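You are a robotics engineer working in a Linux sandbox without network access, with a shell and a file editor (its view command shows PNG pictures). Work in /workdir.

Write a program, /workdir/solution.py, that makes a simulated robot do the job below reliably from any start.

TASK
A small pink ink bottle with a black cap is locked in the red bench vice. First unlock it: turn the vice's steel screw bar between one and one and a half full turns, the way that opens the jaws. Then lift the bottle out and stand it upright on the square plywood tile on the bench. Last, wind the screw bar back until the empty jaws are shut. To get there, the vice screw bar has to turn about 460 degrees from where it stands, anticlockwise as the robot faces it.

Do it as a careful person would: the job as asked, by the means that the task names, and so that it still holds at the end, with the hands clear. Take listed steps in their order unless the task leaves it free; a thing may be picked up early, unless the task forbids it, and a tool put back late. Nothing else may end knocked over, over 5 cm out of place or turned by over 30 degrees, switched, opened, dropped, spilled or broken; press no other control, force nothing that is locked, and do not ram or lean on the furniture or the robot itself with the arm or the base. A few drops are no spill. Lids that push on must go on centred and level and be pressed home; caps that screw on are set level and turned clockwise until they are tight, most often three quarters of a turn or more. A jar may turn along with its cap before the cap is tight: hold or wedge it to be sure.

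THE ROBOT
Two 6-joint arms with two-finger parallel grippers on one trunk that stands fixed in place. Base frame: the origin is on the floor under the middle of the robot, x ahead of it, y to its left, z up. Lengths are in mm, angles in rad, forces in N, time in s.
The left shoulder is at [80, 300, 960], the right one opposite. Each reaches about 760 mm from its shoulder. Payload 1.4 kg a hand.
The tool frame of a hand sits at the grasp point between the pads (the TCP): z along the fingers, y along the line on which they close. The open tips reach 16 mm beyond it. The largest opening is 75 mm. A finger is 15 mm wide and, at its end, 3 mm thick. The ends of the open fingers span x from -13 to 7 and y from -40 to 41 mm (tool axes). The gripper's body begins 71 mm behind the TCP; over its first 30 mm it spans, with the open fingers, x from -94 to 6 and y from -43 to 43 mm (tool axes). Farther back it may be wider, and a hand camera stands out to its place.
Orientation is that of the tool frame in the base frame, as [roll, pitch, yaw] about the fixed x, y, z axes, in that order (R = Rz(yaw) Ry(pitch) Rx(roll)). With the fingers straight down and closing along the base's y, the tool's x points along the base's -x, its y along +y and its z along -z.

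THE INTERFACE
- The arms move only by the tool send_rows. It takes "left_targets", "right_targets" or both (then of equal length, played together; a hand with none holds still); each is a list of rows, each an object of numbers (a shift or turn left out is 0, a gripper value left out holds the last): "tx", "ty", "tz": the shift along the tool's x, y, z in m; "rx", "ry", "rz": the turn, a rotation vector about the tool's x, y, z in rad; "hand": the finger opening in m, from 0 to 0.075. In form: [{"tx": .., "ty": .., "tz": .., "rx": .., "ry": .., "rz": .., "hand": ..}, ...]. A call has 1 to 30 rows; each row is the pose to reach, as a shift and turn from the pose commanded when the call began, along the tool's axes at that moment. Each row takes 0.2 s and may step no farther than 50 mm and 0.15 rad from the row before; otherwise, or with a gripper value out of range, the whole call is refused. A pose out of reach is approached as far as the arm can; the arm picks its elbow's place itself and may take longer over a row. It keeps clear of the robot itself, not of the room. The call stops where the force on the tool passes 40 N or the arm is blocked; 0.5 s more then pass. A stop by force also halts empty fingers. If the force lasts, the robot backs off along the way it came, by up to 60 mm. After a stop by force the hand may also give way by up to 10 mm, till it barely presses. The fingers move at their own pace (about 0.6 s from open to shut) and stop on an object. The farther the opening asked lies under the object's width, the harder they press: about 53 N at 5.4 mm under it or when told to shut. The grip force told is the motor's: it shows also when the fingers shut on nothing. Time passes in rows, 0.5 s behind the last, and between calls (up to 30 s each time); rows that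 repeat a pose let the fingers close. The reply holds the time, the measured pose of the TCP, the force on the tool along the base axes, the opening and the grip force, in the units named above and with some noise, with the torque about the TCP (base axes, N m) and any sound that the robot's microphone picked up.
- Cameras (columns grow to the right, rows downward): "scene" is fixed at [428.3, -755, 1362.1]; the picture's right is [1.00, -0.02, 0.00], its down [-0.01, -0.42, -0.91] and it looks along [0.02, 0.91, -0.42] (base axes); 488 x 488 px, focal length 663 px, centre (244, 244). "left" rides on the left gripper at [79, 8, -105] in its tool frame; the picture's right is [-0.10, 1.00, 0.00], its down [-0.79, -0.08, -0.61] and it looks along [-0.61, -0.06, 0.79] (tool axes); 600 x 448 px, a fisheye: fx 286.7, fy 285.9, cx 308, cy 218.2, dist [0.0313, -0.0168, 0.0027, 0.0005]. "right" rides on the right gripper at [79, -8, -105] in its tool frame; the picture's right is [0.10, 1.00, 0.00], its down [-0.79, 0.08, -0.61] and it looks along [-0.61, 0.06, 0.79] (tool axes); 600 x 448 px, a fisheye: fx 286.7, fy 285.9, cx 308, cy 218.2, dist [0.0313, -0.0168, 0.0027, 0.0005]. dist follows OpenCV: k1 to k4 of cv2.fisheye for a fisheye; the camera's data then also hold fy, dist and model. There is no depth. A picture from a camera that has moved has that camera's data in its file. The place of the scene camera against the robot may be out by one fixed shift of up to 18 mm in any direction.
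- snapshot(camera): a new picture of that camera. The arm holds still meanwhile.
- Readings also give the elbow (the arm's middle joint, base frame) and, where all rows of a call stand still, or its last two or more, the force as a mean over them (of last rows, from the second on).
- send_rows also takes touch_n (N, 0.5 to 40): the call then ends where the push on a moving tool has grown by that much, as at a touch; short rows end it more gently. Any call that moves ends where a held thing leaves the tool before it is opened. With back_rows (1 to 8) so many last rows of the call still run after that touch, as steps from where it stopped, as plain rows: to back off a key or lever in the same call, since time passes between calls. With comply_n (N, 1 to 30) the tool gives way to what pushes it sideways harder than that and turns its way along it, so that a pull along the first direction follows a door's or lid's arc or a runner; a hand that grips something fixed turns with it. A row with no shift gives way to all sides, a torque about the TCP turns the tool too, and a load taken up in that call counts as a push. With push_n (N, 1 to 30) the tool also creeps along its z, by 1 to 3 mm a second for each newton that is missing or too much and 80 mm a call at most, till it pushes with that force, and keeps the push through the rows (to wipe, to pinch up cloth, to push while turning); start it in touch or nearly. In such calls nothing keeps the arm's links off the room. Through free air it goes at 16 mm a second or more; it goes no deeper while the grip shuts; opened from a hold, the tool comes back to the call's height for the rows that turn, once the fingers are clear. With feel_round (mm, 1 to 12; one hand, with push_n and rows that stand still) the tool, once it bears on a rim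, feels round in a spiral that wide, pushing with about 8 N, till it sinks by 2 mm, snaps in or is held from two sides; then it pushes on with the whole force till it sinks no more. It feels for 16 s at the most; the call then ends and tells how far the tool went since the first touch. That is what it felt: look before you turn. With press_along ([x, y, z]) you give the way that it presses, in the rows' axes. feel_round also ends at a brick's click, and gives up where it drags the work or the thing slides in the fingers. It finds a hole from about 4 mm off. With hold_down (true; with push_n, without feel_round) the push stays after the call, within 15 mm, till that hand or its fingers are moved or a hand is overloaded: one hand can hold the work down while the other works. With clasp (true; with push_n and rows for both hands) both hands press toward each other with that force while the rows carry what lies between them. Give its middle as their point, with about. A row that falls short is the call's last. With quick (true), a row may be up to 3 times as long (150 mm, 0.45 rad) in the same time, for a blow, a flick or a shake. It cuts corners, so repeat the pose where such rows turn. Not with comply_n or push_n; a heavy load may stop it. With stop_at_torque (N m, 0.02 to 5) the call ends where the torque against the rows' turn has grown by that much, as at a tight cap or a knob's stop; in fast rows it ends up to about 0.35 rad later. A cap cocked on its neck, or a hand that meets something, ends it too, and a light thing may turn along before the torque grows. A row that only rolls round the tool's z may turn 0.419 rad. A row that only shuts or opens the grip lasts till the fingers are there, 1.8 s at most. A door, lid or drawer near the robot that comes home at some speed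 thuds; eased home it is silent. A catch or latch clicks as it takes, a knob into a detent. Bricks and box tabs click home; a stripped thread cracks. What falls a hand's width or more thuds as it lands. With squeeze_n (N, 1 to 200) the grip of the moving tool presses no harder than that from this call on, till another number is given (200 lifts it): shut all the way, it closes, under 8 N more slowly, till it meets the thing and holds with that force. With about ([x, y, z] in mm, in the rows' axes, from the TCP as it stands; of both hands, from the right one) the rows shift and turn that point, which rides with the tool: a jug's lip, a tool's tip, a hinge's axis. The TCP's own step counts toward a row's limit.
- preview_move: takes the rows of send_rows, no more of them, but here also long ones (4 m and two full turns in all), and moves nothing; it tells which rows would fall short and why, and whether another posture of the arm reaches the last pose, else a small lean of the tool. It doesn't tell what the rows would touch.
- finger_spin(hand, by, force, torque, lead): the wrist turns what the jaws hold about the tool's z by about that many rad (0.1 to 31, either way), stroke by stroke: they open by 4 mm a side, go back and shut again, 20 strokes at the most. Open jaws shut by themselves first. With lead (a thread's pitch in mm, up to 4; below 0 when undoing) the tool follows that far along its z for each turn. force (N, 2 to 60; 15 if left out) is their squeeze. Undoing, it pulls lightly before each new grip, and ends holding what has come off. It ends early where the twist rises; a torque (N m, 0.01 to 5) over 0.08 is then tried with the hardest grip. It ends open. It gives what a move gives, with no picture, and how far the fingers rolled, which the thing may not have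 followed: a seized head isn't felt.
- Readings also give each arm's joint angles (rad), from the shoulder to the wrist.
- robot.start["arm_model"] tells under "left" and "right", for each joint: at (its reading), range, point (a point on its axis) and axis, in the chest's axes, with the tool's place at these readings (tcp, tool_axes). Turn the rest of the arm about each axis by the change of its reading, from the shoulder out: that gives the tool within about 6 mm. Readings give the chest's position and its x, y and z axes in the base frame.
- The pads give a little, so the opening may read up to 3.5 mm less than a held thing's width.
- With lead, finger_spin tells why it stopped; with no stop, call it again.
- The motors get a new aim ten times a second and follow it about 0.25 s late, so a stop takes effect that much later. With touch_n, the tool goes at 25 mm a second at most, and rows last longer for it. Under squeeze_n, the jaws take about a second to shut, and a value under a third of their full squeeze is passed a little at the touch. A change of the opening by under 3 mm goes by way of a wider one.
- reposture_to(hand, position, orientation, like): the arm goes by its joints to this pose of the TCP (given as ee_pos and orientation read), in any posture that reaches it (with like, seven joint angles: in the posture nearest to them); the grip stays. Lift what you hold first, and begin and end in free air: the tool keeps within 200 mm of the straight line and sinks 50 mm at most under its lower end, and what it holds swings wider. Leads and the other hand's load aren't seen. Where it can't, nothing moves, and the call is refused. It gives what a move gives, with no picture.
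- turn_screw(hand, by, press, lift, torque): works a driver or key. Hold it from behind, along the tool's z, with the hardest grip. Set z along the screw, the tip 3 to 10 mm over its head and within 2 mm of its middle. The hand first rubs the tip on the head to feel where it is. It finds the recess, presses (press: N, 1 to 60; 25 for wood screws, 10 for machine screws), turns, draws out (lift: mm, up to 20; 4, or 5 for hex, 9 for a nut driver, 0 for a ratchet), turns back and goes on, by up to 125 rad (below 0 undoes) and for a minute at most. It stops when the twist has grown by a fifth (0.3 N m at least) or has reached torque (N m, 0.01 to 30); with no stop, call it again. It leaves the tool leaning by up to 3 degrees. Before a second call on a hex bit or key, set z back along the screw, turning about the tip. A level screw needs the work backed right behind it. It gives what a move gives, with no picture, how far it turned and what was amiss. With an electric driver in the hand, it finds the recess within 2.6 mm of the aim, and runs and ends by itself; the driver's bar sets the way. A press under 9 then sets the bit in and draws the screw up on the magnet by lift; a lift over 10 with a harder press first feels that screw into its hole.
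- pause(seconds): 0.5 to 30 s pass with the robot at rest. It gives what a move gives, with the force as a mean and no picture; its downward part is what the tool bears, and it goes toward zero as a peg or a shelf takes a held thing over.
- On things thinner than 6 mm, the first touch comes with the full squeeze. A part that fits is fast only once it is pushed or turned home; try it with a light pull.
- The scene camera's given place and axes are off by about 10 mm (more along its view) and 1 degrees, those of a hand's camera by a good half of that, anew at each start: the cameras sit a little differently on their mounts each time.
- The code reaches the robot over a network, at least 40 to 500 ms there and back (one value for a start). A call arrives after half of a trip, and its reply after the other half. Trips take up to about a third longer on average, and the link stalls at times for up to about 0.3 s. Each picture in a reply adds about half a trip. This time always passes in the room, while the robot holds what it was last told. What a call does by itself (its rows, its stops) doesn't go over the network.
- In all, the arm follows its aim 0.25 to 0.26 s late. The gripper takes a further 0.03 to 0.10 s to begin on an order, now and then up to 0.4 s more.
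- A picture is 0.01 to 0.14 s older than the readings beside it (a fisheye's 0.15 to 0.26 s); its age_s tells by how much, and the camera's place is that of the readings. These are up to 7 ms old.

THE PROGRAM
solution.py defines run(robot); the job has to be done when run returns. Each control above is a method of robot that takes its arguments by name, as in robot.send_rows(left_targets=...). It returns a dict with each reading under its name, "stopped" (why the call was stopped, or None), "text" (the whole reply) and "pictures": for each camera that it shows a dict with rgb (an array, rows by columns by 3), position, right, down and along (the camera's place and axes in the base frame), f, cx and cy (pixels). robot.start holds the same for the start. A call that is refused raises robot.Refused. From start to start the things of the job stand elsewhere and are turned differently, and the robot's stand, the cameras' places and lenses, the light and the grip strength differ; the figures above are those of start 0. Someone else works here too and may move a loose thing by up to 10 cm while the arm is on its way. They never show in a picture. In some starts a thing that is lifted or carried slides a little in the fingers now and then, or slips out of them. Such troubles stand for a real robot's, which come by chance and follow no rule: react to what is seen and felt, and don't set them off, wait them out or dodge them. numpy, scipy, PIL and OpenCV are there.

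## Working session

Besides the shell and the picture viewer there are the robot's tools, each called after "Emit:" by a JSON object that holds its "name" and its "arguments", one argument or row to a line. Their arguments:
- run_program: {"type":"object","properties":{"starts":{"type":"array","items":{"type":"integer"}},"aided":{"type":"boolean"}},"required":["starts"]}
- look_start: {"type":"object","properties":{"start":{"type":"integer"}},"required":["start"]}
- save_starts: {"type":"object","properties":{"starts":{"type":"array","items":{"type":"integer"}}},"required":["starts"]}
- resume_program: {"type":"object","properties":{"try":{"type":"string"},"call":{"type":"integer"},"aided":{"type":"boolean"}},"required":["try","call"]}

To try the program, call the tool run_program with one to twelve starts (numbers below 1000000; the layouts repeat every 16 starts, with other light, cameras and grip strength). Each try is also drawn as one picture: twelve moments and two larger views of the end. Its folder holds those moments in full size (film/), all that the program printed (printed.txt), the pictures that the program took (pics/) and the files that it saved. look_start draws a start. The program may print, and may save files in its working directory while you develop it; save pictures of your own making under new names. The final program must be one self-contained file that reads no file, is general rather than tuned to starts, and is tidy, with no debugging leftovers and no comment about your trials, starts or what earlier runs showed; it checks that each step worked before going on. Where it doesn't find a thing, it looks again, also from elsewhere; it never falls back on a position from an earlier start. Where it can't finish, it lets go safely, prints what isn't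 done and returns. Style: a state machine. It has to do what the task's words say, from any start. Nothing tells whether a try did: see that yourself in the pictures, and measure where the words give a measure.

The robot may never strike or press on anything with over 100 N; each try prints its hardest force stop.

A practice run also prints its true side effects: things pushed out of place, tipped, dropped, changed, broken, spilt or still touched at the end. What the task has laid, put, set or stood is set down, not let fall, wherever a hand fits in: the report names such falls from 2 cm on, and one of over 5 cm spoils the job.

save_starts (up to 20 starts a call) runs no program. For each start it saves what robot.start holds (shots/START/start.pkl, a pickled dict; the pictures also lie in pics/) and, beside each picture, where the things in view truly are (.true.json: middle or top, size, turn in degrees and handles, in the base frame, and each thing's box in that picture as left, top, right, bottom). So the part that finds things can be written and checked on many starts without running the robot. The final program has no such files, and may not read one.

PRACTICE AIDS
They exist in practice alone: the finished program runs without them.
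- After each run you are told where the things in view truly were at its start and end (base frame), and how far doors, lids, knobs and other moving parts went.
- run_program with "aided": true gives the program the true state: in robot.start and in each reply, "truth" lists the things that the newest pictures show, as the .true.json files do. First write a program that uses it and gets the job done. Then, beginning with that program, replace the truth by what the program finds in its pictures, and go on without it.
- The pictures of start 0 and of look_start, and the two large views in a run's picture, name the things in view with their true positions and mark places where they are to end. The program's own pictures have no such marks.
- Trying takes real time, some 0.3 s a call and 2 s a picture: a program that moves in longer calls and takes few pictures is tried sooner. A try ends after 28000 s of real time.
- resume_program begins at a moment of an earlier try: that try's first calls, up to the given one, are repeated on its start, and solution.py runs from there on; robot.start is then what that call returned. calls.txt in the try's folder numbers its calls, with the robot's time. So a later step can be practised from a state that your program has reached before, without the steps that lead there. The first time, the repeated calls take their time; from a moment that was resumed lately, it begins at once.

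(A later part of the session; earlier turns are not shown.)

```bash
cd /workdir; cat src/d_arm.py; cat dev/wrap.py dev/ed.py dev/show.sh dev/noshut.py dev/t_lean.py
```

```text
# ---------------------------------------------------------------- moving

class Trouble(Exception):
    """A step did not work."""


class Chain:
    """Kinematics of one arm, as its motors read."""

    def __init__(self, start, side):
        model, chest = start["arm_model"][side], np.array(start["chest position"])
        limits = np.array(model["range"])
        self.used = np.flatnonzero(limits[:, 1] > limits[:, 0])
        self.low, self.high = limits[self.used].T
        self.rest = np.array(model["at"])[self.used]
        self.points = np.array(model["point"])[self.used] + chest
        self.axes = unit(np.array(model["axis"])[self.used])
        self.tool = frame(Rotation.from_matrix(np.array(model["tool_axes"]).T).as_matrix(),
                          model["tcp"] + chest)
        self.foot = self.points[0] * [1, 1, 0]
        upper_arm, forearm = unit(np.diff(self.points[1:4], axis=0))
        self.low[2] = self.rest[2] - np.arccos(upper_arm @ forearm) + 0.2  # elbow not straight

    def forward(self, joints):
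        """The tool's pose and its Jacobian."""
        motion, axes, points = np.eye(4), [], []
        for axis, point, angle in zip(self.axes, self.points, joints - self.rest):
            axes.append(motion[:3, :3] @ axis)
            points.append(place(motion, point))
            turn = rotation(axis * angle)
            motion = motion @ frame(turn, point - turn @ point)
        pose = motion @ self.tool
        return pose, np.c_[np.cross(axes, pose[:3, 3] - points), axes].T

    def solve(self, pose, joints=None):
        """Joint angles that come nearest to a pose, and whether they reach it."""
        if joints is None:
            swing = bearing(place(pose, [-44, 0, -166]) - self.foot) * self.axes[0, 2]
            joints = np.array([swing, 0.6, 1.6, 0, TURN / 4, 0])
        weights = np.array([1, 1, 1, 300, 300, 300.0])
        for _ in range(16):
            reached, jacobian = self.forward(joints)
            miss, jacobian = weights * twist_between(reached, pose), weights[:, None] * jacobian
            if np.linalg.norm(miss) < 0.3:
                return joints, True
            step = np.linalg.solve(jacobian.T @ jacobian + 50 * np.eye(6), jacobian.T @ miss)
            joints = np.clip(joints + step / max(1, 2 * np.abs(step).max()), self.low, self.high)
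        return joints, False


class ArmErrors:
    """How far the hands truly lie from their readings: a Gaussian process fed by pictures.

    It has an offset for each joint, a shift of each arm and tool, an error of the vice's
    assumed pose that both arms share, and a remainder that changes with the posture.
    """

    JOINT_SPREAD = np.array([1, 1.3, 1.3, 3, 2, 3.5]) * DEG
    LOCAL_SPREAD = np.array([1.5, 1.5, 2, 0.25 * DEG, 0.25 * DEG, 0.25 * DEG])
    NOISE = np.array([0.4, 0.4, 0.4, 0.1 * DEG, 0.1 * DEG, 0.1 * DEG])

    def __init__(self):
        self.sightings = []

    def _describe(self, chain, joints):
        pose, jacobian = chain.forward(joints)
        jacobian[:3] -= chain.forward(chain.rest)[1][:3]
        own = np.hstack([jacobian * self.JOINT_SPREAD, 3 * np.eye(6, 3),
                         np.kron(np.diag([2, 0.3 * DEG]), pose[:3, :3])])
        shared = np.c_[np.eye(6, 3) * [30, 30, 8],
                       3 * DEG * np.r_[np.cross(UP, pose[:3, 3]), UP]]
        return chain, joints, own, shared

    def _covariance(self, first, second):
        total = first[3] @ second[3].T
        if first[0] is second[0]:
            nearness = np.exp(-np.linalg.norm(first[1] - second[1]))
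            total = total + first[2] @ second[2].T + nearness * np.diag(self.LOCAL_SPREAD ** 2)
        return total

    def learn(self, chain, joints, error, noise):
        self.sightings.append((self._describe(chain, joints), error, noise))
        gram = np.block([[self._covariance(a, b) + (a is b) * (noise + np.diag(self.NOISE ** 2))
                          for b, _, _ in self.sightings] for a, _, noise in self.sightings])
        self.weights = np.linalg.solve(gram, np.concatenate([s[1] for s in self.sightings]))

    def predict(self, chain, joints):
        if not self.sightings:
            return np.zeros(6)
        here = self._describe(chain, joints)
        return np.hstack([self._covariance(here, s[0]) for s in self.sightings]) @ self.weights

    def knows(self, chain):
        return any(description[0] is chain for description, _, _ in self.sightings)


class Arm:
    """One arm and its camera. Poses given to it and told by it are true ones."""

    WIDE = 75.0
    STICTION = np.array([3, 10, 6, 4, 3, 2]) / 1000   # a joint trails its command by about this
    MOST_LEAD = np.array([15, 35, 30, 40, 30, 30]) / 1000

    def __init__(self, robot, side, errors):
        self.robot, self.side, self.errors = robot, side, errors
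        self.chain = Chain(robot.start, side)
        self._read(robot.start)
        self.command = self.reading
        self.nominal_mount = inverse(self.reading) @ View(robot.start["pictures"][side]).pose
        self.mount = self.nominal_mount
        self.load = None    # the bottle's pose in the tool frame while it is held
        self.squeeze = 200
        self.stops = 0

    def _read(self, reply):
        def value(name):
            return np.array(reply[f"{self.side}_{name}"])

        self.reading = frame(Rotation.from_euler("xyz", value("orientation")).as_matrix(),
                             value("ee_pos"))
        self.joints = value("joint angles")[self.chain.used]
        self.opening = float(value("finger_gap"))

    @property
    def pose(self):
        return nudged(self.reading, self.errors.predict(self.chain, self.joints))

    def bearing(self, point):
        return bearing(point - self.chain.foot)

    def distance(self, point):
        return np.hypot(*(point - self.chain.foot)[:2])

    def stance(self, yaw):
        """A pose drawn back and high, from which the arm can swing anywhere."""
        return frame(hand_axes(yaw, 58 * DEG),
                     self.chain.foot + 310 * heading(yaw) + (BENCH_HEIGHT + 230) * UP)

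    def _posture(self, pose):
        """The tool's and the joints' readings with the tool truly at a pose, and its reach."""
        joints, reached = self.chain.solve(
            nudged(pose, -self.errors.predict(self.chain, self.joints)))
        for _ in range(2):
            reading = nudged(pose, -self.errors.predict(self.chain, joints))
            joints, reached = self.chain.solve(reading, joints)
        return reading, joints, reached

    def reaches(self, pose, margin=0.03):
        _, joints, reached = self._posture(pose)
        return reached and np.minimum(joints - self.chain.low,
                                      self.chain.high - joints).min() > margin

    def sweep(self, start, end):
        """The poses that a swing passes through."""
        return [nudged(self.chain.forward(joints)[0], self.errors.predict(self.chain, joints))
                for joints in np.linspace(self._posture(start)[1], self._posture(end)[1], 20)]

    def _send(self, commands, opening=None):
        """Play commanded poses, one a row, and tell whether all of them were played."""
        for first in range(0, len(commands), 30):
            batch, rows = commands[first:first + 30], []
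            for command in batch:
                change = twist_between(np.eye(4), inverse(self.command) @ command)
                values = np.r_[change[:3] / 1000, change[3:]].tolist()
                rows.append(dict(zip(("tx", "ty", "tz", "rx", "ry", "rz"), values)))
                if opening is not None:
                    rows[-1]["hand"] = opening / 1000
            reply = self.robot.send_rows(**{f"{self.side}_targets": rows}, squeeze_n=self.squeeze)
            self._read(reply)
            if reply["stopped"] or any("out of reach" in name for name in reply):
                self._halt(reply)
                return False
            self.command = batch[-1]
        return True

    def _halt(self, reply):
        """After rows that were cut short, make the present pose the commanded one."""
        self.command = self.reading
        if reply["stopped"]:
            self.stops += 1
        else:
            self._read(self.robot.reposture_to(
                hand=self.side, position=reply[f"{self.side}_ee_pos"],
                orientation=reply[f"{self.side}_orientation"],
                like=reply[f"{self.side}_joint angles"]))

    def _glide(self, goals, step, opening=None):
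        commands = [self.command]
        for goal in goals:
            start = commands[-1]
            twist = twist_between(start, goal)
            count = int(max(np.linalg.norm(twist[:3]), 270 * np.linalg.norm(twist[3:])) / step) + 1
            commands += [nudged(start, twist * (i + 1) / count) for i in range(count)]
        return self._send(commands[1:] + commands[-1:], opening)

    def move(self, *poses, step=20.0, opening=None):
        """Go through the poses in straight lines, step mm a row."""
        return self._glide([self._posture(pose)[0] for pose in poses], step, opening)

    def swing(self, pose, step=35.0):
        """Go to a pose by turning all joints evenly, for long ways through free air."""
        goal, joints, _ = self._posture(pose)
        count = int(np.abs(joints - self.joints).max() / 0.25) + 2
        passed = np.linspace(self.joints, joints, count)[1:-1]
        return self._glide([self.chain.forward(each)[0] for each in passed] + [goal], step)

    def roll(self, angle, step=0.35):
        """Turn the hand about its fingers' axis, step rad a row; tell how far it went."""
        start, parts = self.reading, np.linspace(0, angle, int(abs(angle) / step) + 2)
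        commands = [self.command @ frame(rotation(part * UP), 0) for part in parts[1:]]
        self._send(commands + commands[-1:])
        return angle + wrapped(bearing((inverse(start) @ self.reading)[:3, 0]) - angle)

    def settle(self, pose, tolerance=1.8):
        """Make up for what friction and sag leave between the tool and a pose close by."""
        goal = self._posture(pose)[0]
        for _ in range(3):
            miss = twist_between(self.reading, goal)
            if not tolerance < np.linalg.norm(miss[:3]) < 30:
                return
            jacobian = self.chain.forward(self.joints)[1]
            way = np.clip(np.linalg.solve(jacobian, miss) / 0.003, -1, 1)
            lead = np.linalg.solve(jacobian, twist_between(self.reading, self.command))
            lead += way * np.maximum(self.STICTION - np.sign(way) * lead, 0)
            self._glide([nudged(goal, jacobian @ np.clip(lead, -self.MOST_LEAD, self.MOST_LEAD))], 6)

    def sink(self, depth):
        """Go down until the tool no longer follows, and ease off; tell whether it came to that."""
        for step in range(int(depth / 7) + 3):
            height = self.reading[2, 3]
            moved = self._glide([shifted(self.command, -7 * UP)], 3)
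            if not moved or (step > 2 and height - self.reading[2, 3] < 2):
                self._glide([self.reading], 6)
                return True
        return False

    def drag(self, shift):
        """Shift the tool while it bears down, gripping so lightly that its load can swivel."""
        self.squeeze = 8
        self.grip(0)
        bearing_down = shifted(self.command, -12 * UP)
        self._glide([bearing_down, shifted(bearing_down, shift)], 3)
        self.squeeze = 200
        self._glide([self.reading], 6)

    def grip(self, opening):
        self._send([self.command] * 4, opening)

    def picture(self):
        """A new picture, its pose being the camera's in the tool frame."""
        view = View(self.robot.snapshot(camera=self.side)["pictures"][self.side])
        self.reading = view.pose @ inverse(self.nominal_mount)
        view.pose = self.mount
        return view

    def look(self):
        """A new picture, with the hand itself masked."""
        view = self.picture()
        for side in (1, -1):
            view.hide(finger(np.vstack([FINGER_OUTLINE, FINGER_ROOT]), side, self.opening), 5)
        width = max(45, self.opening / 2 + 28)
        view.hide(box_corners((-90, 7), (-width, width), (-100, -55)), 5)
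        view.pose = self.pose @ self.mount
        return view

    def learn(self, camera, covariance):
        """Take in where the camera truly is; covariance is that of a twist about the camera."""
        tool = camera @ inverse(self.mount)
        lever = np.eye(6)
        lever[:3, 3:] = np.cross(np.eye(3), tool[:3, 3] - camera[:3, 3]).T
        self.errors.learn(self.chain, self.joints, twist_between(self.reading, tool),
                          lever @ covariance @ lever.T)




# ---- development only: record every call
import pickle as _pickle, time as _time
class _Recorder:
    def __init__(self, robot):
        self._robot = robot; self.start = self.last = robot.start; self.Refused = robot.Refused
        self.log = [('start', {}, robot.start)]
    def __getattr__(self, name):
        def call(**k):
            r = getattr(self._robot, name)(**k); self.log.append((name, k, r))
            if 'time_s' in r: self.last = r
            odd = {a: b for a, b in r.items() if not a.startswith(('left_', 'right_', 'chest', 'stops so')) and 'allow a turn' not in a and a not in ('text', 'truth', 'pictures', 'time_s', 'taken') and b}
            if odd: print(f'  !![{len(self.log) - 1}]', str(odd)[:220])
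            elif name == 'snapshot': print(f'  [{len(self.log) - 1}{k["camera"][0]}]', *[(t['name'][-6:], t['centre'], t.get('tilt')) for t in r.get('truth', []) if t['name'][-4:] in ('tile', 'ttle')])
            return r
        return call
def _spy(owner, name, show):
    f = owner[name] if isinstance(owner, dict) else getattr(owner, name)
    def g(*a, **k):
        r = f(*a, **k); t = show(r, *a)
        if t: print('     ', name, *t)
        return r
    g.__name__ = name
    owner.update({name: g}) if isinstance(owner, dict) else setattr(owner, name, g)
def _state(name):
    f = getattr(Job, name)
    def g(self):
        print('==', name, 't', self.robot.last['time_s'], 'cpu', round(_time.process_time()), self.bench and ('turned', round(self.bench.turned / DEG)), self.arm and self.arm.side)
        return f(self)
    g.__name__ = name; setattr(Job, name, g)
_D = np.array([1, 1, 1, DEG, DEG, DEG])
def _P(p): return None if p is None else (p[:3, 3].round(1).tolist(), 'yaw', round(bearing(p[:3, 2]) / DEG), 'pitch', round(-np.arcsin(np.clip(p[2, 2], -1, 1)) / DEG, 1).item())
def _L(B): return None if B is None else (B[:3, 3].round(1).tolist(), 'pitch', round(np.arctan2(-B[2, 2], -B[0, 2]) / DEG), 'roll', round(B[1, 2] / DEG))
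for _n in 'find_vice survey unlock check_unlocked find_bottle find_tile plan pick lift carry aim set_down check_placed shut check_shut finish'.split():
    if hasattr(Job, _n): _state(_n)
_spy(globals(), 'fit_vice', lambda r, v, pose, *a: (r.matched, round(r.share, 2), 'gap', round(r.gap, 1), (twist_between(v.pose, pose @ inverse(r.pose) @ v.pose) / _D).round(1)))
_spy(globals(), 'find_tile', lambda r, *a: (round(float(r.score), 2), r.pose is not None and r.pose[:3, 3].round()))
_spy(Bench, 'see_bottle', lambda r, *a: (round(float(r.score), 2), _P(r.pose)))
_spy(Bench, 'grasp', lambda r, b, arm, *a: (arm.side, r and _P(r.pose)))
_spy(Bench, 'stand', lambda r, b, arm, *a: (arm.side, r and (_P(r.pose), r.short, r.cost)))
_spy(Job, 'bar_surprise', lambda r, *a: (r and round(r / DEG),))
_spy(Job, 'still_held', lambda r, j: (j.arm.opening, _L(j.arm.load)))
_spy(Arm, 'settle', lambda r, a, pose, *_: ((twist_between(pose, a.pose) / _D).round(1), 'z', a.pose[2, 3].round(1)))
_spy(Arm, 'grip', lambda r, a, o: o == 0 and (a.opening, _P(a.pose)))
_spy(Arm, 'roll', lambda r, a, t, *_: a.opening < 40 and (round(t / DEG), round(r / DEG), a.opening, a.robot.last[a.side + '_moment']))
_spy(Arm, 'sink', lambda r, a, d: (r, _P(a.pose), 'base', a.load is not None and place(a.pose @ a.load, BOTTLE_BASE).round(1)))
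_run = run
def run(robot):
    np.set_printoptions(suppress=True, linewidth=200, precision=2)
    r = _Recorder(robot)
    try: _run(r)
    finally:
        if not hasattr(type(robot), 'replay'): _pickle.dump(r.log, open('log.pkl', 'wb')); print(' ' * 3000)
class F:
    def __init__(s,n):
        import glob; s.p=glob.glob(f'/workdir/src/{n}_*.py')[0] if len(n)==1 else n; s.t=open(s.p).read()
    def __enter__(s): return s
    def __exit__(s,e,*a):
        if e is None: open(s.p,'w').write(s.t)
    def rep(s,a,b):
        assert s.t.count(a)==1,(s.t.count(a),a); s.t=s.t.replace(a,b)
    def cut(s,a,b,new):
        i=s.t.index(a); j=s.t.index(b,i) if b else len(s.t); s.t=s.t[:i]+new+s.t[j:]
# show.sh RUN [from-state]
sed -n "/== ${2:-find_bottle}/,\$p" /workdir/runs/$1/printed.txt | grep -v '^ *$' | sed "s/'//g; s/, / /g; s/\.0\b//g" | cut -c1-150
Job.shut = lambda self: None
Job.shut = lambda self: None
_seq = [(-15, 0), (-20, 0), (-30, 1), (-40, 1), (-25, 0), (-30, 0)]
def _stand(self, arm, load, spot):
    lean = _seq[0][0]
    yaw, up = arm.bearing(spot), load[:3, 2]
    across = unit(np.cross(up, UP)); upright = np.array([np.cross(across, up), across, up])
    axes = rotation(yaw * UP) @ rotation([0, -lean * DEG, 0]) @ upright
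    pose = holding(axes, place(load, BOTTLE_BASE), spot + BOTTLE_RADIUS * abs(lean) * DEG * UP)
    return Stand(pose, 0, 0) if arm.reaches(pose) else None
Bench.stand = _stand
_sink = Arm.sink
def _sk(self, d):
    r = _sink(self, d)
    print('TEST', _seq[0]); self.look()
    if _seq[0][1]:
        self.drag(-68 * (self.pose @ self.load)[:3, 2] * [1, 1, 0]); self.look()
    return r
Arm.sink = _sk
_cp = Job.check_placed
def _c(self):
    r = _cp(self); _seq.pop(0)
    return self.plan if _seq and self.bench.bottle_stands else None
Job.check_placed = _c
```

```bash
cd /workdir; cat src/a_geometry.py src/b_shapes.py
```

```text
"""Unlock the bench vice, stand its ink bottle on the plywood tile, wind the vice shut.

The arms' readings are degrees and millimetres off, so the hands are placed by sight:
a solid model of the vice is fitted to the hand pictures, and each fit teaches a model
of the arm's error. The shut fingertips crank the screw bar round, and the bottle is
carried by its cap. Job, at the end of the file, is the state machine.

Poses are 4 x 4 matrices in the base frame. Lengths are in mm, angles in rad.
"""
import itertools
from collections import Counter, namedtuple

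import cv2
import numpy as np
from scipy.spatial import ConvexHull
from scipy.spatial.transform import Rotation

DEG = np.pi / 180
TURN = 2 * np.pi
UP = np.array([0.0, 0.0, 1.0])


# ---------------------------------------------------------------- geometry

def rotation(vector):
    return cv2.Rodrigues(np.array(vector, float))[0]


def rotation_vector(matrix):
    return Rotation.from_matrix(matrix).as_rotvec()


def frame(axes, origin):
    pose = np.eye(4)
    pose[:3, :3] = axes
    pose[:3, 3] = origin
    return pose


def inverse(pose):
    return frame(pose[:3, :3].T, -pose[:3, :3].T @ pose[:3, 3])


def place(pose, points):
    return np.asarray(points, float) @ pose[:3, :3].T + pose[:3, 3]


def shifted(pose, shift):
    return frame(pose[:3, :3], pose[:3, 3] + shift)


def nudged(pose, twist):
    """The pose shifted by twist[:3] and turned about its own origin by twist[3:]."""
    return frame(rotation(twist[3:6]) @ pose[:3, :3], pose[:3, 3] + twist[:3])


def twist_between(start, end):
    return np.r_[end[:3, 3] - start[:3, 3], rotation_vector(end[:3, :3] @ start[:3, :3].T)]


def unit(vectors):
    return vectors / (np.linalg.norm(vectors, axis=-1, keepdims=True) + 1e-12)


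def heading(yaw):
    return np.array([np.cos(yaw), np.sin(yaw), 0.0])


def bearing(vector):
    return np.arctan2(vector[1], vector[0])


def wrapped(angle, period=TURN):
    return (angle + period / 2) % period - period / 2


def hand_axes(yaw, pitch, roll=0.0):
    """Fingers pointing along yaw and pitch below level; at roll 0 the camera is underneath."""
    along = np.cos(pitch) * heading(yaw) - np.sin(pitch) * UP
    across = heading(yaw + TURN / 4)
    return np.c_[np.cross(across, along), across, along] @ rotation([0, 0, roll])


# ---------------------------------------------------------------- shapes

BENCH_HEIGHT = 900.0
TILE_SIDE, TILE_HEIGHT = 90.0, 9.0

# The vice's frame lies on the bench under the fixed jaw's face; x points away from the bar.
BAR_AHEAD = 73.5        # from the moving jaw's face to the plane in which the bar turns
SCREW_HEIGHT = 46.0
BAR_HALF_LENGTH, BAR_RADIUS, HUB_RADIUS = 80.0, 5.0, 14.4
SCREW_LEAD = 6.0        # jaw travel for one turn
JAW_TOP = 124.7
BENCH_EDGE, BENCH_END = -40.0, -250.0   # the vice is bolted on near the front right corner
SLIDE_TOP = 62.0        # the bottle stands on the slide

# The bottle's frame lies in the middle of the cap's collar, where it is gripped; z is up.
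BOTTLE_RADIUS, BOTTLE_HEIGHT = 19.3, 95.0
COLLAR_RADIUS, COLLAR_HEIGHT = 10.1, 68.0
BOTTLE_BASE = -COLLAR_HEIGHT * UP
LABEL_FOOT, LABEL_TOP, CAP_FOOT = 11.3, 50.7, 61.8
BOTTLE_PROFILE = np.array([(0, 18), (2, BOTTLE_RADIUS), (52, BOTTLE_RADIUS), (56, 16.3),
                           (61, COLLAR_RADIUS), (74, COLLAR_RADIUS), (75, 5.9),
                           (BOTTLE_HEIGHT, 4.3)])
CLAMPED_GAP = 39.0

# A finger's outline as its camera sees it: tool x, distance from the pad, tool z.
FINGER_OUTLINE = np.array([[-31.6, 0.9, -17.0], [-5.2, 0.0, 13.1], [6.8, 0.1, 13.6],
                           [6.8, 2.8, 13.6], [7.0, 7.5, -13.6], [7.1, 19.3, -42.0]])
FINGER_ROOT = np.array([[7.0, 26.0, -60.0], [7.0, 3.0, -60.0], [-60.0, 3.0, -48.0],
                        [-60.0, 26.0, -60.0]])

NOTHING, RED, OTHER = range(3)


class Solid:
    """A convex body spanned by two rings with equally many corners."""

    def __init__(self, ring_a, ring_b, colour, slides=False):
        ring_a, ring_b = np.asarray(ring_a, float), np.asarray(ring_b, float)
        self.colour, self.slides = colour, slides
        self.corners = np.vstack([ring_a, ring_b])
        self.planes = np.unique(ConvexHull(self.corners).equations.round(6), axis=0)
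        starts = np.vstack([ring_a, ring_b, ring_a])
        ends = np.vstack([np.roll(ring_a, 1, 0), np.roll(ring_b, 1, 0), ring_b])
        points, tangents = [], []
        for start, end in zip(starts, ends):
            count = int(np.linalg.norm(end - start) / 3.5) + 1
            points.append(start + np.outer((np.arange(count) + 0.5) / count, end - start))
            tangents.append(np.tile(unit(end - start), (count, 1)))
        self.points, self.tangents = np.vstack(points), np.vstack(tangents)


def cone(start, end, start_radius, end_radius, colour, slides=False):
    axis = unit(np.subtract(end, start))
    first = unit(np.cross(axis, [0.6, 0.5, 0.3]))
    angles = np.arange(20) * TURN / 20
    ring = np.outer(np.cos(angles), first) + np.outer(np.sin(angles), np.cross(axis, first))
    return Solid(start + start_radius * ring, end + end_radius * ring, colour, slides)


def box_corners(*ranges):
    return np.array(list(itertools.product(*ranges)), float)


def bar_direction(angle):
    """Angle 0 points to the right of one who faces the vice, and it grows anticlockwise."""
    return np.array([0.0, -np.cos(angle), np.sin(angle)])


def bar_middle(gap):
    return np.array([-gap - BAR_AHEAD, 0.0, SCREW_HEIGHT])


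def vice_solids(gap, bar_angle):
    def prism(profile, half_width, colour, slides=False):
        profile = [(-gap - x if slides else x, z) for x, z in profile]
        rings = [[(x, y, z) for x, z in profile] for y in (-half_width, half_width)]
        return Solid(*rings, colour, slides)

    def oblong(x0, x1, z0, z1):
        return [(x0, z0), (x1, z0), (x1, z1), (x0, z1)]

    corners = [(103.1, 66.3, 0), (11.5, 66.3, 0), (11.5, -66.3, 0), (103.1, -66.3, 0)]
    foot = np.array([corner + 18.1 * heading((side + step / 4) * TURN / 4)
                     for side, corner in enumerate(corners) for step in range(5)])
    hub, half_bar = bar_middle(gap), BAR_HALF_LENGTH * bar_direction(bar_angle)
    solids = [
        Solid(foot, foot + 12.2 * UP, RED),
        prism([(10.7, 12.2), (116.9, 12.2), (116.9, 66.7), (61.5, 74.7), (10.7, 74.7)], 37.6, RED),
        prism([(10.7, 74.7), (61.5, 74.7), (37.4, 103.1), (10.7, 103.1)], 37.6, RED),
        prism(oblong(10.7, 37.4, 103.1, JAW_TOP), 37.6, RED),
        prism([(8, 30.7), (55.5, 30.7), (55.5, 70.4), (41, 98.2), (8, 98.2)], 35.7, RED, True),
        prism([(8, 98.2), (41, 98.2), (34.3, JAW_TOP), (8, JAW_TOP)], 35.7, RED, True),
        prism(oblong(-gap - 8, 10.7, 28.1, SLIDE_TOP), 21.1, OTHER),
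        cone(hub + [18, 0, 0], hub - [14, 0, 0], HUB_RADIUS, HUB_RADIUS, OTHER, True),
        cone(hub - half_bar, hub + half_bar, BAR_RADIUS, BAR_RADIUS, OTHER, True)]
    for slides in (False, True):
        solids += [prism(oblong(8.3, 25.2, 97.9, JAW_TOP), 70.9, RED, slides),
                   prism(oblong(0, 8.3, 102.3, 124.4), 71.6, OTHER, slides)]
    return solids


BENCH_TOP = Solid(*(box_corners((BENCH_EDGE - 4, 800), (-1200, 1200), [z]) for z in (-100, 0)), OTHER)
BOTTLE_BODY = cone(BOTTLE_BASE, -8 * UP, BOTTLE_RADIUS, BOTTLE_RADIUS, OTHER)
BOTTLE_CAP = cone(-8 * UP, BOTTLE_BASE + BOTTLE_HEIGHT * UP, COLLAR_RADIUS, 6, OTHER)


def cast(solids, origin, rays):
    """Distance and colour of what each ray meets first."""
    nearest, colours = np.full(len(rays), np.inf), np.full(len(rays), NOTHING)
    for solid in solids:
        slope = rays @ solid.planes[:, :3].T + 1e-12
        crossing = -(solid.planes @ np.r_[origin, 1]) / slope
        enter = np.where(slope < 0, crossing, -np.inf).max(1)
        leave = np.where(slope > 0, crossing, np.inf).min(1)
        hit = (enter > 0) & (enter < leave) & (enter < nearest)
        nearest[hit], colours[hit] = enter[hit], solid.colour
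    return nearest, colours


def distance_to(solids, points):
    """A lower bound of each point's distance from the solids."""
    return np.min([(points @ s.planes[:, :3].T + s.planes[:, 3]).max(1) for s in solids], axis=0)


def finger(points, side, opening):
    return (points + [0, opening / 2, 0]) * [1, side, 1]


def finger_points(opening):
    """Points along the outer edges of both fingers."""
    edges = np.vstack([np.linspace([x, 3, 16], [root, 19.3, -42], 7)
                       for x, root in ((7, 7), (-5, -54))])
    return np.vstack([finger(edges, side, opening) for side in (1, -1)])


# Points on the gripper's body, the wrist, the camera's stalk and the camera, in the tool frame.
HAND_POINTS = np.vstack([
    box_corners((-94, -44, 6), (-43, -20, 0, 20, 43), (-100, -85, -71)),
    box_corners((-78, -10), (-34, 0, 34), (-200, -165, -130)),
    np.linspace([0, 0, -107], [80, 0, -107], 9),
    box_corners((80, 102), (-18, 0, 18), (-118, -98))])
```

```bash
cd /workdir; cat src/c_vision.py
```

```text
# ---------------------------------------------------------------- seeing

class View:
    """A picture with its lens, its camera's pose and a mask of the pixels that can be used."""

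    def __init__(self, picture):
        self.rgb = cv2.GaussianBlur(np.asarray(picture["rgb"], np.float32), (0, 0), 0.7)
        self.focal = np.array([picture["f"], picture.get("fy", picture["f"])])
        self.centre = np.array([picture["cx"], picture["cy"]]) - 0.5
        self.fisheye = picture.get("dist")
        axes = np.array([picture["right"], picture["down"], picture["along"]]).T
        self.pose = frame(Rotation.from_matrix(axes).as_matrix(), picture["position"])

        rows, columns = np.indices(self.rgb.shape[:2])
        self.free = np.zeros(rows.shape, np.float32)
        self.free[2:-2, 2:-2] = 1
        self.free[np.hypot(columns - self.centre[0], rows - self.centre[1])
                  > 1.05 * self.focal[0]] = 0

        red, green, blue = np.moveaxis(np.log(self.rgb + 10), 2, 0)
        self.redness = np.clip((red - green - 0.8 * np.abs(green - blue) - 0.1) / 0.5, 0, 1)
        self.wood = ((green - blue > 0.15) & (red - green > -0.12) & (red - green < 0.6)
                     & (self.rgb[..., 0] > 60)).astype(np.float32)
        self.paleness = (red + green + 2 * blue) / 4
        self.pinkness = np.clip(np.minimum(red - green - 0.2, 1.5 * (blue - green) - 0.1) * 4, 0, 1)
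        self.darkness = np.clip((75 - self.rgb.max(2)) / 35, 0, 1)

    def _bend(self, angle):
        if self.fisheye is None:
            return np.tan(np.minimum(angle, 1.5))
        return angle * np.polyval([*self.fisheye[::-1], 1], angle ** 2)

    def project(self, points):
        local = place(inverse(self.pose), points)
        radius = np.hypot(local[..., 0], local[..., 1]) + 1e-9
        scale = self._bend(np.arctan2(radius, local[..., 2])) / radius
        return self.centre + self.focal * local[..., :2] * scale[..., None]

    def rays(self, pixels):
        flat = (pixels - self.centre) / self.focal
        radius = np.linalg.norm(flat, axis=-1, keepdims=True) + 1e-9
        angle = np.arctan(radius)
        if self.fisheye is not None:
            for _ in range(6):
                angle = angle + radius - self._bend(angle)
        local = np.concatenate([flat * np.sin(angle) / radius, np.cos(angle)], axis=-1)
        return local @ self.pose[:3, :3].T

    def on_level(self, pixel, height):
        """Where the pixel's ray comes down to that height, or None."""
        ray, origin = self.rays(pixel), self.pose[:3, 3]
        reach = (height - origin[2]) / (ray[2] + 1e-12)
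        return origin + reach * ray if 0 < reach < 3000 else None

    def hide(self, corners, margin):
        """Mark the convex body with these corners as being in the way."""
        pairs = (corners[:, None] + corners[None]).reshape(-1, 3) / 2
        hull = cv2.convexHull(self.project(pairs).round().astype(np.int32))
        cv2.fillConvexPoly(self.free, hull, 0)
        cv2.polylines(self.free, [hull], True, 0, 2 * margin)


def sample(image, pixels):
    grid = np.asarray(pixels, np.float32).reshape(len(pixels), -1, 2)
    values = cv2.remap(image, grid, None, cv2.INTER_LINEAR)
    return values.reshape(np.shape(pixels)[:-1] + image.shape[2:])


def blobs(mask, least_area):
    """Middles of the mask's patches, the largest first."""
    _, _, stats, middles = cv2.connectedComponentsWithStats(mask.astype(np.uint8))
    areas = stats[1:, cv2.CC_STAT_AREA]
    return [middles[1 + i] for i in np.argsort(-areas) if areas[i] >= least_area]


Outline = namedtuple("Outline", "points normals slides")
Fit = namedtuple("Fit", "pose gap covariance matched share")
Found = namedtuple("Found", "pose score")
BOTTLE_SEEN, TILE_SEEN = 0.33, 0.6      # the least scores at which they count as found


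def edge_normals(view, points, tangents):
    along = view.project(points + 0.5 * tangents) - view.project(points)
    return unit(np.c_[along[:, 1], -along[:, 0]])


def outline(view, solids, pose, colours):
    """The visible points where these colours end, with the outward normals in the picture."""
    points = place(pose, np.vstack([s.points for s in solids]))
    tangents = np.vstack([s.tangents for s in solids]) @ pose[:3, :3].T
    slides = np.concatenate([np.full(len(s.points), s.slides) for s in solids])
    pixels, normals = view.project(points), edge_normals(view, points, tangents)
    eye = place(inverse(pose), view.pose[:3, 3])
    sight = (points - view.pose[:3, 3]) @ pose[:3, :3]
    keep = np.flatnonzero((cast(solids, eye, unit(sight))[0] > np.linalg.norm(sight, axis=1) - 0.5)
                          & (sample(view.free, pixels) > 0.99))

    def covered(offset):
        rays = view.rays(pixels[keep] + offset * normals[keep]) @ pose[:3, :3]
        return np.isin(cast(solids, eye, rays)[1], colours)

    normals[keep[covered(0.15)]] *= -1
    for offset in (0.15, -0.15, 2.5, -2.5):
        keep = keep[covered(offset) == (offset < 0)]
    return Outline(points[keep], normals[keep], slides[keep])


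def nearest_edges(view, inside, pixels, normals, reach):
    """Offsets along the normals at which the map `inside` falls, and whether it does.

    In a map with several channels any change counts as a fall.
    """
    steps = np.arange(-reach - 4, reach + 4.1, 0.5)
    line = pixels[:, None] + steps[:, None] * normals[:, None]
    fall = cv2.filter2D(sample(inside, line), -1, np.r_[np.ones(6), 0, -np.ones(6)][None] / 6)
    if fall.ndim == 3:
        fall = np.linalg.norm(fall, axis=2)
    fall *= (np.abs(steps) <= reach) * sample(view.free, line)
    best = np.clip((fall * np.exp(-0.5 * (steps / reach) ** 2)).argmax(1), 5, len(steps) - 6)
    each = np.arange(len(best))
    colours = sample(view.rgb, line)
    contrast = colours[each, best + 5] - colours[each, best - 5]
    slope = np.gradient((colours * contrast[:, None]).sum(2), axis=1)
    slope *= np.abs(steps - steps[best, None]) <= 2
    weights = np.maximum(slope - slope.max(1, keepdims=True) / 2, 0) + 1e-9
    return weights @ steps / weights.sum(1), fall[each, best] > 0.3


def fit_outline(view, inside, outline_at, pose, gap, pivot, spread, reaches):
    """Move a model until its outline lies on the picture's edges.

    outline_at(pose, gap) gives the outline. spread is how far the model may be expected to
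    shift (3 values), to turn about the pivot (3) and to change its gap (1).
    """
    start, start_gap, change = shifted(pose, -pivot), gap, np.zeros(7)
    stiffness = np.diag(1 / np.square(spread))
    for reach in reaches:
        points, normals, slides = outline_at(pose, gap)
        if len(points) < 20:
            return Fit(pose, gap, np.diag(np.square(spread)), 0, 0.0)
        pixels = view.project(points)
        offsets, found = nearest_edges(view, inside, pixels, normals, reach)
        slope = np.stack([((view.project(points + 0.1 * axis) - pixels) * normals).sum(1) / 0.1
                          for axis in np.eye(3)], axis=1)
        jacobian = np.c_[slope, np.cross(points - pivot - change[:3], slope),
                         -(slope @ pose[:3, 0]) * slides]
        step = np.zeros(7)
        for tolerance in np.geomspace(reach, reach / 4, 6):
            misses = offsets - jacobian @ step
            weights = found / (1 + (misses / tolerance) ** 2) / (1 + tolerance) ** 2
            information = jacobian.T @ (weights[:, None] * jacobian) + stiffness
            step = np.linalg.solve(information,
                                   jacobian.T @ (weights * offsets) - stiffness @ change)
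        change += step
        pose = frame(rotation(change[3:6]), pivot + change[:3]) @ start
        gap = start_gap + change[6]
    matched = found & (np.abs(offsets - jacobian @ step) < 1.2)
    return Fit(pose, gap, np.linalg.inv(information), int(matched.sum()), matched.mean())


def best_swing(view, inside, edge, span):
    """The turn about the camera that best lays an outline on the map, and its score."""
    if len(edge.points) < 20:
        return np.eye(4), 0.0
    pixels, normals = view.project(edge.points[::2]), edge.normals[::2]
    shifts = np.array(list(itertools.product(np.arange(-span, span + 1, 3.0), repeat=2)))
    soft, moved = cv2.GaussianBlur(inside, (0, 0), 2), pixels + shifts[:, None]
    scores = (sample(soft, moved - 4 * normals) - sample(soft, moved + 4 * normals)).mean(1)
    middle = pixels.mean(0)
    turn = rotation(np.cross(view.rays(middle), view.rays(middle + shifts[scores.argmax()])))
    return frame(turn, view.pose[:3, 3] - turn @ view.pose[:3, 3]), scores.max()


def find_mount(views, opening):
    """The camera's true pose in the tool frame, from the fingers' outline, or None.

    The views' poses are the camera's nominal one in the tool frame.
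    """
    points, tangents = [], []
    for side in (1, -1):
        corners = finger(FINGER_OUTLINE, side, opening)
        for start, end, count in zip(corners, corners[1:], (20, 4, 4, 10, 16)):
            margin = 1.2 * unit(end - start)
            points.append(np.linspace(start + margin, end - margin, count))
            tangents.append(np.tile(side * unit(end - start), (count, 1)))
    points = np.vstack(points)
    nominal = views[0].pose
    normals = edge_normals(views[0], points, np.vstack(tangents))

    across, along = np.arange(-14, 14.1, 1.0), np.arange(-24, 24.1, 2.0)
    shifts = np.array(list(itertools.product(across, across, along))) @ nominal[:3, :3].T
    pixels, scores = views[0].project(points + shifts[:, None]), 0
    shades = [-4 * np.log(view.rgb.max(2) + 10) for view in views]
    for shade in shades:
        fall = sample(shade, pixels - 2.5 * normals) - sample(shade, pixels + 2.5 * normals)
        scores = scores + np.clip(fall, -0.2, 1.2).mean(1)
    guess = frame(np.eye(3), shifts[scores.argmax()])
    fits = [fit_outline(view, shade, lambda pose, _: Outline(place(pose, points), normals, 0),
                        guess, 0, nominal[:3, 3], [8] * 3 + [0.35 * DEG] * 3 + [1], (4, 3, 2))
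            for view, shade in zip(views, shades)]
    twists = [twist_between(guess, fit.pose) for fit in fits
              if fit.share > max(0.7, max(f.share for f in fits) - 0.08)]
    return inverse(nudged(guess, np.mean(twists, axis=0))) @ nominal if twists else None


def fit_vice(view, pose, gap, bar_angle, gap_spread, rough):
    """Fit the vice near a pose; rough says that the camera may be off by several degrees."""
    def red_outline(pose, gap):
        return outline(view, vice_solids(max(gap, 0), bar_angle), pose, [RED])

    reaches = (10, 6, 4, 3, 2)
    if rough:
        pose = best_swing(view, view.redness, red_outline(pose, gap), 60)[0] @ pose
        reaches = (16, 12) + reaches
    spread = [20] * 3 + [4 * DEG] * 3 + [gap_spread]
    return fit_outline(view, view.redness, red_outline, pose, gap, view.pose[:3, 3], spread,
                       reaches)


def find_vice(view):
    """Search a whole picture for the vice, which has its bar toward the robot."""
    solids, guesses = vice_solids(CLAMPED_GAP, 0), []
    patches = cv2.morphologyEx((view.redness > 0.5).astype(np.uint8), cv2.MORPH_CLOSE,
                               np.ones((9, 9), np.uint8))
    for pixel in blobs(patches, 150)[:8]:
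        point = view.on_level(pixel, BENCH_HEIGHT + SLIDE_TOP)
        if point is None or np.hypot(*point[:2]) > 1200:
            continue
        for yaw in bearing(point) + np.arange(-90, 91, 12) * DEG:
            pose = frame(rotation(yaw * UP), point - SLIDE_TOP * UP)
            swing, score = best_swing(view, view.redness, outline(view, solids, pose, [RED]), 60)
            foot = view.on_level(view.project((swing @ pose)[:3, 3]), BENCH_HEIGHT)
            if foot is not None:
                guesses.append((score, frame(pose[:3, :3], foot)))
    guesses.sort(key=lambda guess: -guess[0])
    fits = [fit_vice(view, pose, CLAMPED_GAP, 0, 1, True) for _, pose in guesses[:4]]
    fits = [fit for fit in fits if fit.matched > 120 and fit.share > 0.5
            and fit.pose[2, 2] > np.cos(12 * DEG)]
    return max(fits, key=lambda fit: fit.matched, default=None)


def find_bar_angle(view, vice, gap):
    """The screw bar's angle, up to half turns, or None: a grey strip between two edges."""
    hub, radii = bar_middle(gap), np.r_[-72:-21:2.0, 22:73:2.0]
    logs = np.log(view.rgb + 10)
    tint = logs.max(2) - logs.min(2)
    angles, scores = np.arange(0, 180, 1.5) * DEG, []
    for angle in angles:
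        axis = vice[:3, :3] @ bar_direction(angle)
        middle = place(vice, hub) + np.outer(radii, axis)
        across = unit(np.cross(axis, middle[0] - view.pose[:3, 3]))
        offsets = BAR_RADIUS * np.array([-1.6, -0.55, 0, 0.55, 1.6])
        pixels = view.project(middle[:, None] + np.outer(offsets, across))
        colours, tints = sample(logs, pixels), sample(tint, pixels)
        edges = np.linalg.norm(colours[:, [0, 4]] - colours[:, [1, 3]], axis=2).min(1)
        greyer = tints[:, [0, 4]].min(1) - tints[:, 1:4].min(1)
        votes = np.clip(edges / 0.25, 0, 1) + 2 * np.clip(greyer / 0.2, -1, 1)
        seen = sample(view.free, pixels).min(1)
        scores.append(votes @ seen / 3 / max(seen.sum(), len(radii) / 2))
    scores = np.array(scores)
    best = angles[scores.argmax()]
    apart = wrapped(angles - best, np.pi)
    if scores.max() < max(0.4, scores[np.abs(apart) > 15 * DEG].max() + 0.1):
        return None
    return best + np.average(apart, weights=np.maximum(scores - scores.max() + 0.1, 0))


def bottle_pattern():
    """Points (across, toward the eye, up) on and round the bottle, with a weight for each
    of pinkness, darkness and wood."""
    def contrast(these, those):
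        return these / these.sum() - those / those.sum()

    shares = np.outer([-1, 1], [0.15, 0.45, 0.7, 0.85, 0.93, 1.05, 1.12, 1.25])
    height, across = np.reshape(np.meshgrid(np.arange(-5, BOTTLE_HEIGHT + 5, 2), shares), (2, -1))
    radius = np.interp(height, *BOTTLE_PROFILE.T)
    inside = (np.abs(across) < 1) & (height > 0) & (height < BOTTLE_HEIGHT)
    cap = height > CAP_FOOT
    pink = inside & ~cap & ((height < LABEL_FOOT) | (height > LABEL_TOP))
    beside_pink = ~pink & ((height < LABEL_FOOT + 6) | (height > LABEL_TOP - 6))
    points = np.c_[radius * across, radius * np.sqrt(np.maximum(1 - across ** 2, 0)), height]
    return points + BOTTLE_BASE, np.c_[0.6 * contrast(pink, beside_pink & (height < CAP_FOOT + 4)),
                                       0.25 * contrast(cap & inside, cap & ~inside),
                                       0.15 * contrast(~inside, inside)]


def fit_bottle(view, guesses, freedoms, lowest=-np.inf):
    """The bottle that matches the picture best near one of the guessed poses.

    freedoms are the twists by which a guess may be off. What lies under the height `lowest`
    of the bottle's frame is hidden.
    """
    pattern, weights = bottle_pattern()
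    pattern, weights = pattern[pattern[:, 2] > lowest], weights[pattern[:, 2] > lowest]
    maps = np.dstack([view.pinkness, view.darkness, view.wood]) * view.free[..., None]

    def scores(collars, axes):
        across = unit(np.cross(axes, view.pose[:3, 3] - collars))
        points = collars[:, None] + pattern @ np.stack([across, np.cross(across, axes), axes], 1)
        votes = (sample(maps, view.project(points)) * weights).sum((1, 2))
        return votes / np.maximum(weights, 0).sum()

    def refined(guess):
        random = np.random.default_rng(0)
        mean, covariance = np.zeros(len(freedoms)), np.eye(len(freedoms))
        for _ in range(8):
            trials = random.multivariate_normal(mean, covariance, 40 * len(freedoms))
            twists = trials @ freedoms
            axes = unit(guess[:3, 2] + np.cross(twists[:, 3:], guess[:3, 2]))
            values = scores(guess[:3, 3] + twists[:, :3], axes) - 0.003 * (trials ** 2).sum(1)
            best = trials[values >= np.percentile(values, 85)]
            covariance, mean = (best - mean).T @ (best - mean) / len(best), best.mean(0)
        return Found(nudged(guess, mean @ freedoms), values.max())

    guesses = np.reshape(guesses, (-1, 4, 4))
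    if len(guesses) > 4:
        guesses = guesses[np.argsort(-scores(guesses[:, :3, 3], guesses[:, :3, 2]))[:4]]
    return max(map(refined, guesses), key=lambda found: found.score, default=Found(None, 0.0))


def refine_bottle(view, pose, spread):
    """Lay the bottle's flanks and the rims that face the camera on the picture's edges."""
    def bottle_outline(pose, _):
        eye = place(inverse(pose), view.pose[:3, 3])
        points, tangents = [], []
        for height, side in itertools.product(np.r_[3:50:1.5, 65:73:1.5, 78:93:1.5], (1, -1)):
            radius = np.interp(height, *BOTTLE_PROFILE.T)
            around = bearing(eye) + side * np.arccos(min(radius / np.hypot(*eye[:2]), 1))
            points.append(radius * heading(around) + height * UP)
            tangents.append(UP)
        for height, around in itertools.product((0, LABEL_FOOT, LABEL_TOP, CAP_FOOT),
                                                bearing(eye) + np.linspace(-1, 1, 15)):
            points.append(np.interp(height, *BOTTLE_PROFILE.T) * heading(around) + height * UP)
            tangents.append(heading(around + TURN / 4))
        points = place(pose, points + BOTTLE_BASE)
        return Outline(points, edge_normals(view, points, tangents @ pose[:3, :3].T), 0)

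    fit = fit_outline(view, 4 * np.log(view.rgb + 10), bottle_outline, pose, 0, pose[:3, 3],
                      [*spread, 1], (5, 4, 3, 3, 2))
    return fit.pose if fit.share > 0.55 else pose


def find_tile(view, around, span, expected):
    """The best pale square of the tile's size near a point.

    expected(points, yaw) is added to the score of a square that lies like that.
    """
    cell = 2.25
    half = round(TILE_SIDE / 2 / cell)
    steps = np.arange(-span - TILE_SIDE, span + TILE_SIDE, cell)
    middle = np.r_[around[:2], BENCH_HEIGHT + TILE_HEIGHT]
    grid = np.stack([*np.meshgrid(steps, steps, indexing="ij"), np.zeros([len(steps)] * 2)], -1)
    best = Found(None, 0.0)
    for yaw in np.arange(0, 90, 3.75) * DEG:
        points = place(frame(rotation(yaw * UP), middle), grid)
        pixels = view.project(points)
        pale = sample(view.paleness, pixels)
        seen = cv2.erode(np.floor(sample(view.free, pixels) + 0.01), np.ones((5, 5), np.uint8))
        sides = []
        for axis, strip in ((0, (2 * half - 5, 1)), (1, (1, 2 * half - 5))):
            rise = np.roll(pale, -2, axis) - np.roll(pale, 2, axis)
            votes = cv2.blur(np.clip(rise / 0.08, -1, 1) * seen, strip)
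            votes /= np.maximum(cv2.blur(seen, strip), 0.4)
            for sign in (1, -1):
                near = cv2.dilate(sign * votes, np.ones((3, 3), np.uint8))
                sides.append(np.roll(0.7 * near + 0.3 * sign * votes, sign * half, axis))
        other = cv2.blur(seen * (1 - sample(view.wood, pixels)), (2 * half - 3, 2 * half - 3))
        scores = (np.mean(sides, axis=0) + np.min(sides, axis=0)) / 2 - 2 * other
        scores += expected(points, yaw)
        peak = np.unravel_index(scores.argmax(), scores.shape)
        if scores[peak] > best.score:
            best = Found(frame(rotation(yaw * UP), points[peak]), scores[peak])
    return best
```

```bash
cd /workdir; ls runs dev; cat dev/s3.py dev/sheet.py dev/data.py dev/lib.py
```

```text
dev:
P.pkl
b0.py
b1.py
b2.py
b3.py
b4.py
build.sh
calib.py
cam.py
data.py
ed.py
err1.py
err2.py
err3.py
fing.py
fing2.py
kin.py
lib.py
list.py
m0.png
m12.png
m18.png
m6.png
mounts.pkl
noshut.py
old_job1.py
old_job2.py
p1.py
p2.py
probe_head.py
r1.py
r2.py
s1.py
s2.py
s3.py
sheet.py
show.sh
t1.py
t_lean.py
ts.py
vm.py
wrap.py
z.png
z1.py
zoom.py

runs:
003_start0
004_start0
004_start17
004_start3
004_start4
004_start5
004_start8
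005_start1
005_start9
006_start1
006_start9
007_start1
007_start5
007_start9
008_start11
008_start12
008_start13
008_start5
008_start8
008_start9
009_start20
009_start21
009_start22
009_start23
009_start24
009_start25
009_start26
009_start27
009_start28
009_start29
009_start30
009_start31
010_start20
010_start31
from lib import *
import sys
L=pickle.load(open(f'/workdir/runs/{sys.argv[1]}/log.pkl','rb')); h=sys.argv[2]
cmd=tcpT(L[0][2],h)
M=lambda row: frame(rotation([row['rx'],row['ry'],row['rz']]),np.array([row['tx'],row['ty'],row['tz']])*1000)
P=lambda T: round(-np.degrees(np.arcsin(T[2,2])),1)
for i,(n,k,r) in enumerate(L):
    show=int(sys.argv[3])<=i<=int(sys.argv[4])
    if n=='send_rows' and h+'_targets' in k:
        if show and len(sys.argv)>5:
            for row in k[h+'_targets']: print('      ',(cmd@M(row))[:3,3])
        cmd=cmd@M(k[h+'_targets'][-1]); T=tcpT(r,h)
        if show: print(i,r['time_s'],len(k[h+'_targets']),'cmd',cmd[:3,3],P(cmd),'read',T[:3,3],P(T),'F',r[h+'_contact_force'],r[h+'_finger_gap'],r[h+'_grip_force'],[(t['centre'],t['tilt']) for t in r.get('truth',[]) if 'bottle' in t['name']])
        if r['stopped']: cmd=T
    elif n=='reposture_to' and k['hand']==h:
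        cmd=frame(Rotation.from_euler('xyz',k['orientation']).as_matrix(),k['position'])
        if show: print(i,'reposture',r['time_s'],tcpT(r,h)[:3,3],k['like'],r[h+'_joint angles'])
    elif show: print(i,n,[(t['centre'],t['tilt']) for t in r.get('truth',[]) if 'bottle' in t['name']])
import pickle,sys,cv2,numpy as np
def pics(run):
    L=pickle.load(open(f'/workdir/runs/{run}/log.pkl','rb'))
    return [(i,c,p) for i,(n,k,r) in enumerate(L) if n=='snapshot' for c,p in r['pictures'].items()]
def grid(ims,cols):
    h=max(i.shape[0] for i in ims);w=max(i.shape[1] for i in ims)
    G=np.zeros((h*((len(ims)-1)//cols+1),w*cols,3),np.uint8)
    for k,i in enumerate(ims): G[h*(k//cols):h*(k//cols)+i.shape[0],w*(k%cols):w*(k%cols)+i.shape[1]]=i
    return G
if __name__=='__main__':
    ims=[]
    sel=list(map(int,sys.argv[2:]))
    for i,c,p in pics(sys.argv[1]):
        if c=='scene' or (sel and i not in sel): continue
        im=p['rgb'][::-1,::-1,::-1].copy(); cv2.putText(im,f'{i}{c[0]}',(5,25),0,0.8,(0,255,0),2); ims.append(im)
    cv2.imwrite('z.png',grid(ims,3))
import pickle,numpy as np
def shots(run):
    L=pickle.load(open(f'/workdir/runs/{run}/log.pkl','rb'));last=L[0][2];out=[]
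    for i,(n,k,r) in enumerate(L):
        if 'left_ee_pos' in r: last=r
        if n=='snapshot':
            for c,p in r['pictures'].items(): out.append((i,c,p,last))
    return L[0][2],out
def views(run,h):
    """views with pose = camera in the tool frame, tool reading, last reply, truth"""
    import lib
    L=pickle.load(open(f'/workdir/runs/{run}/log.pkl','rb'))
    st,S=shots(run); nom=lib.inverse(lib.tcpT(st,h))@lib.View(st['pictures'][h]).pose
    vs=[lib.View(p) for i,c,p,l in S if c==h][:2]
    for v in vs: v.pose=nom
    mount=lib.find_mount(vs,75); out={}
    for i,c,p,l in S:
        if c==h:
            v=lib.View(p); T=v.pose@lib.inverse(nom); v.pose=mount; v.raw=p['rgb']; out[i]=(v,T,l,{t['name'].split()[-1]:t for t in L[i][2].get('truth',[])})
    return out
import glob
exec(''.join(open(f).read() for f in sorted(glob.glob('/workdir/src/[a-y]_*.py'))))
np.set_printoptions(suppress=True,linewidth=200,precision=1)
import pickle,json,time
def truth(s):
    th={}
    for c in ['scene','left','right']:
        for t in json.load(open(f'/workdir/shots/{s%16}/pics/000_{c}.true.json'))['things']: th.setdefault(t['name'],t)
    b=th['settled ink bottle'];R=rotation([0,0,np.radians(b['yaw'])])
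    return frame(R,np.array([*b['centre'][:2],900])+R@[19.5,0,0]),th
def tcpT(r,h): return frame(Rotation.from_euler('xyz',r[h+'_orientation']).as_matrix(),r[h+'_ee_pos'])
```

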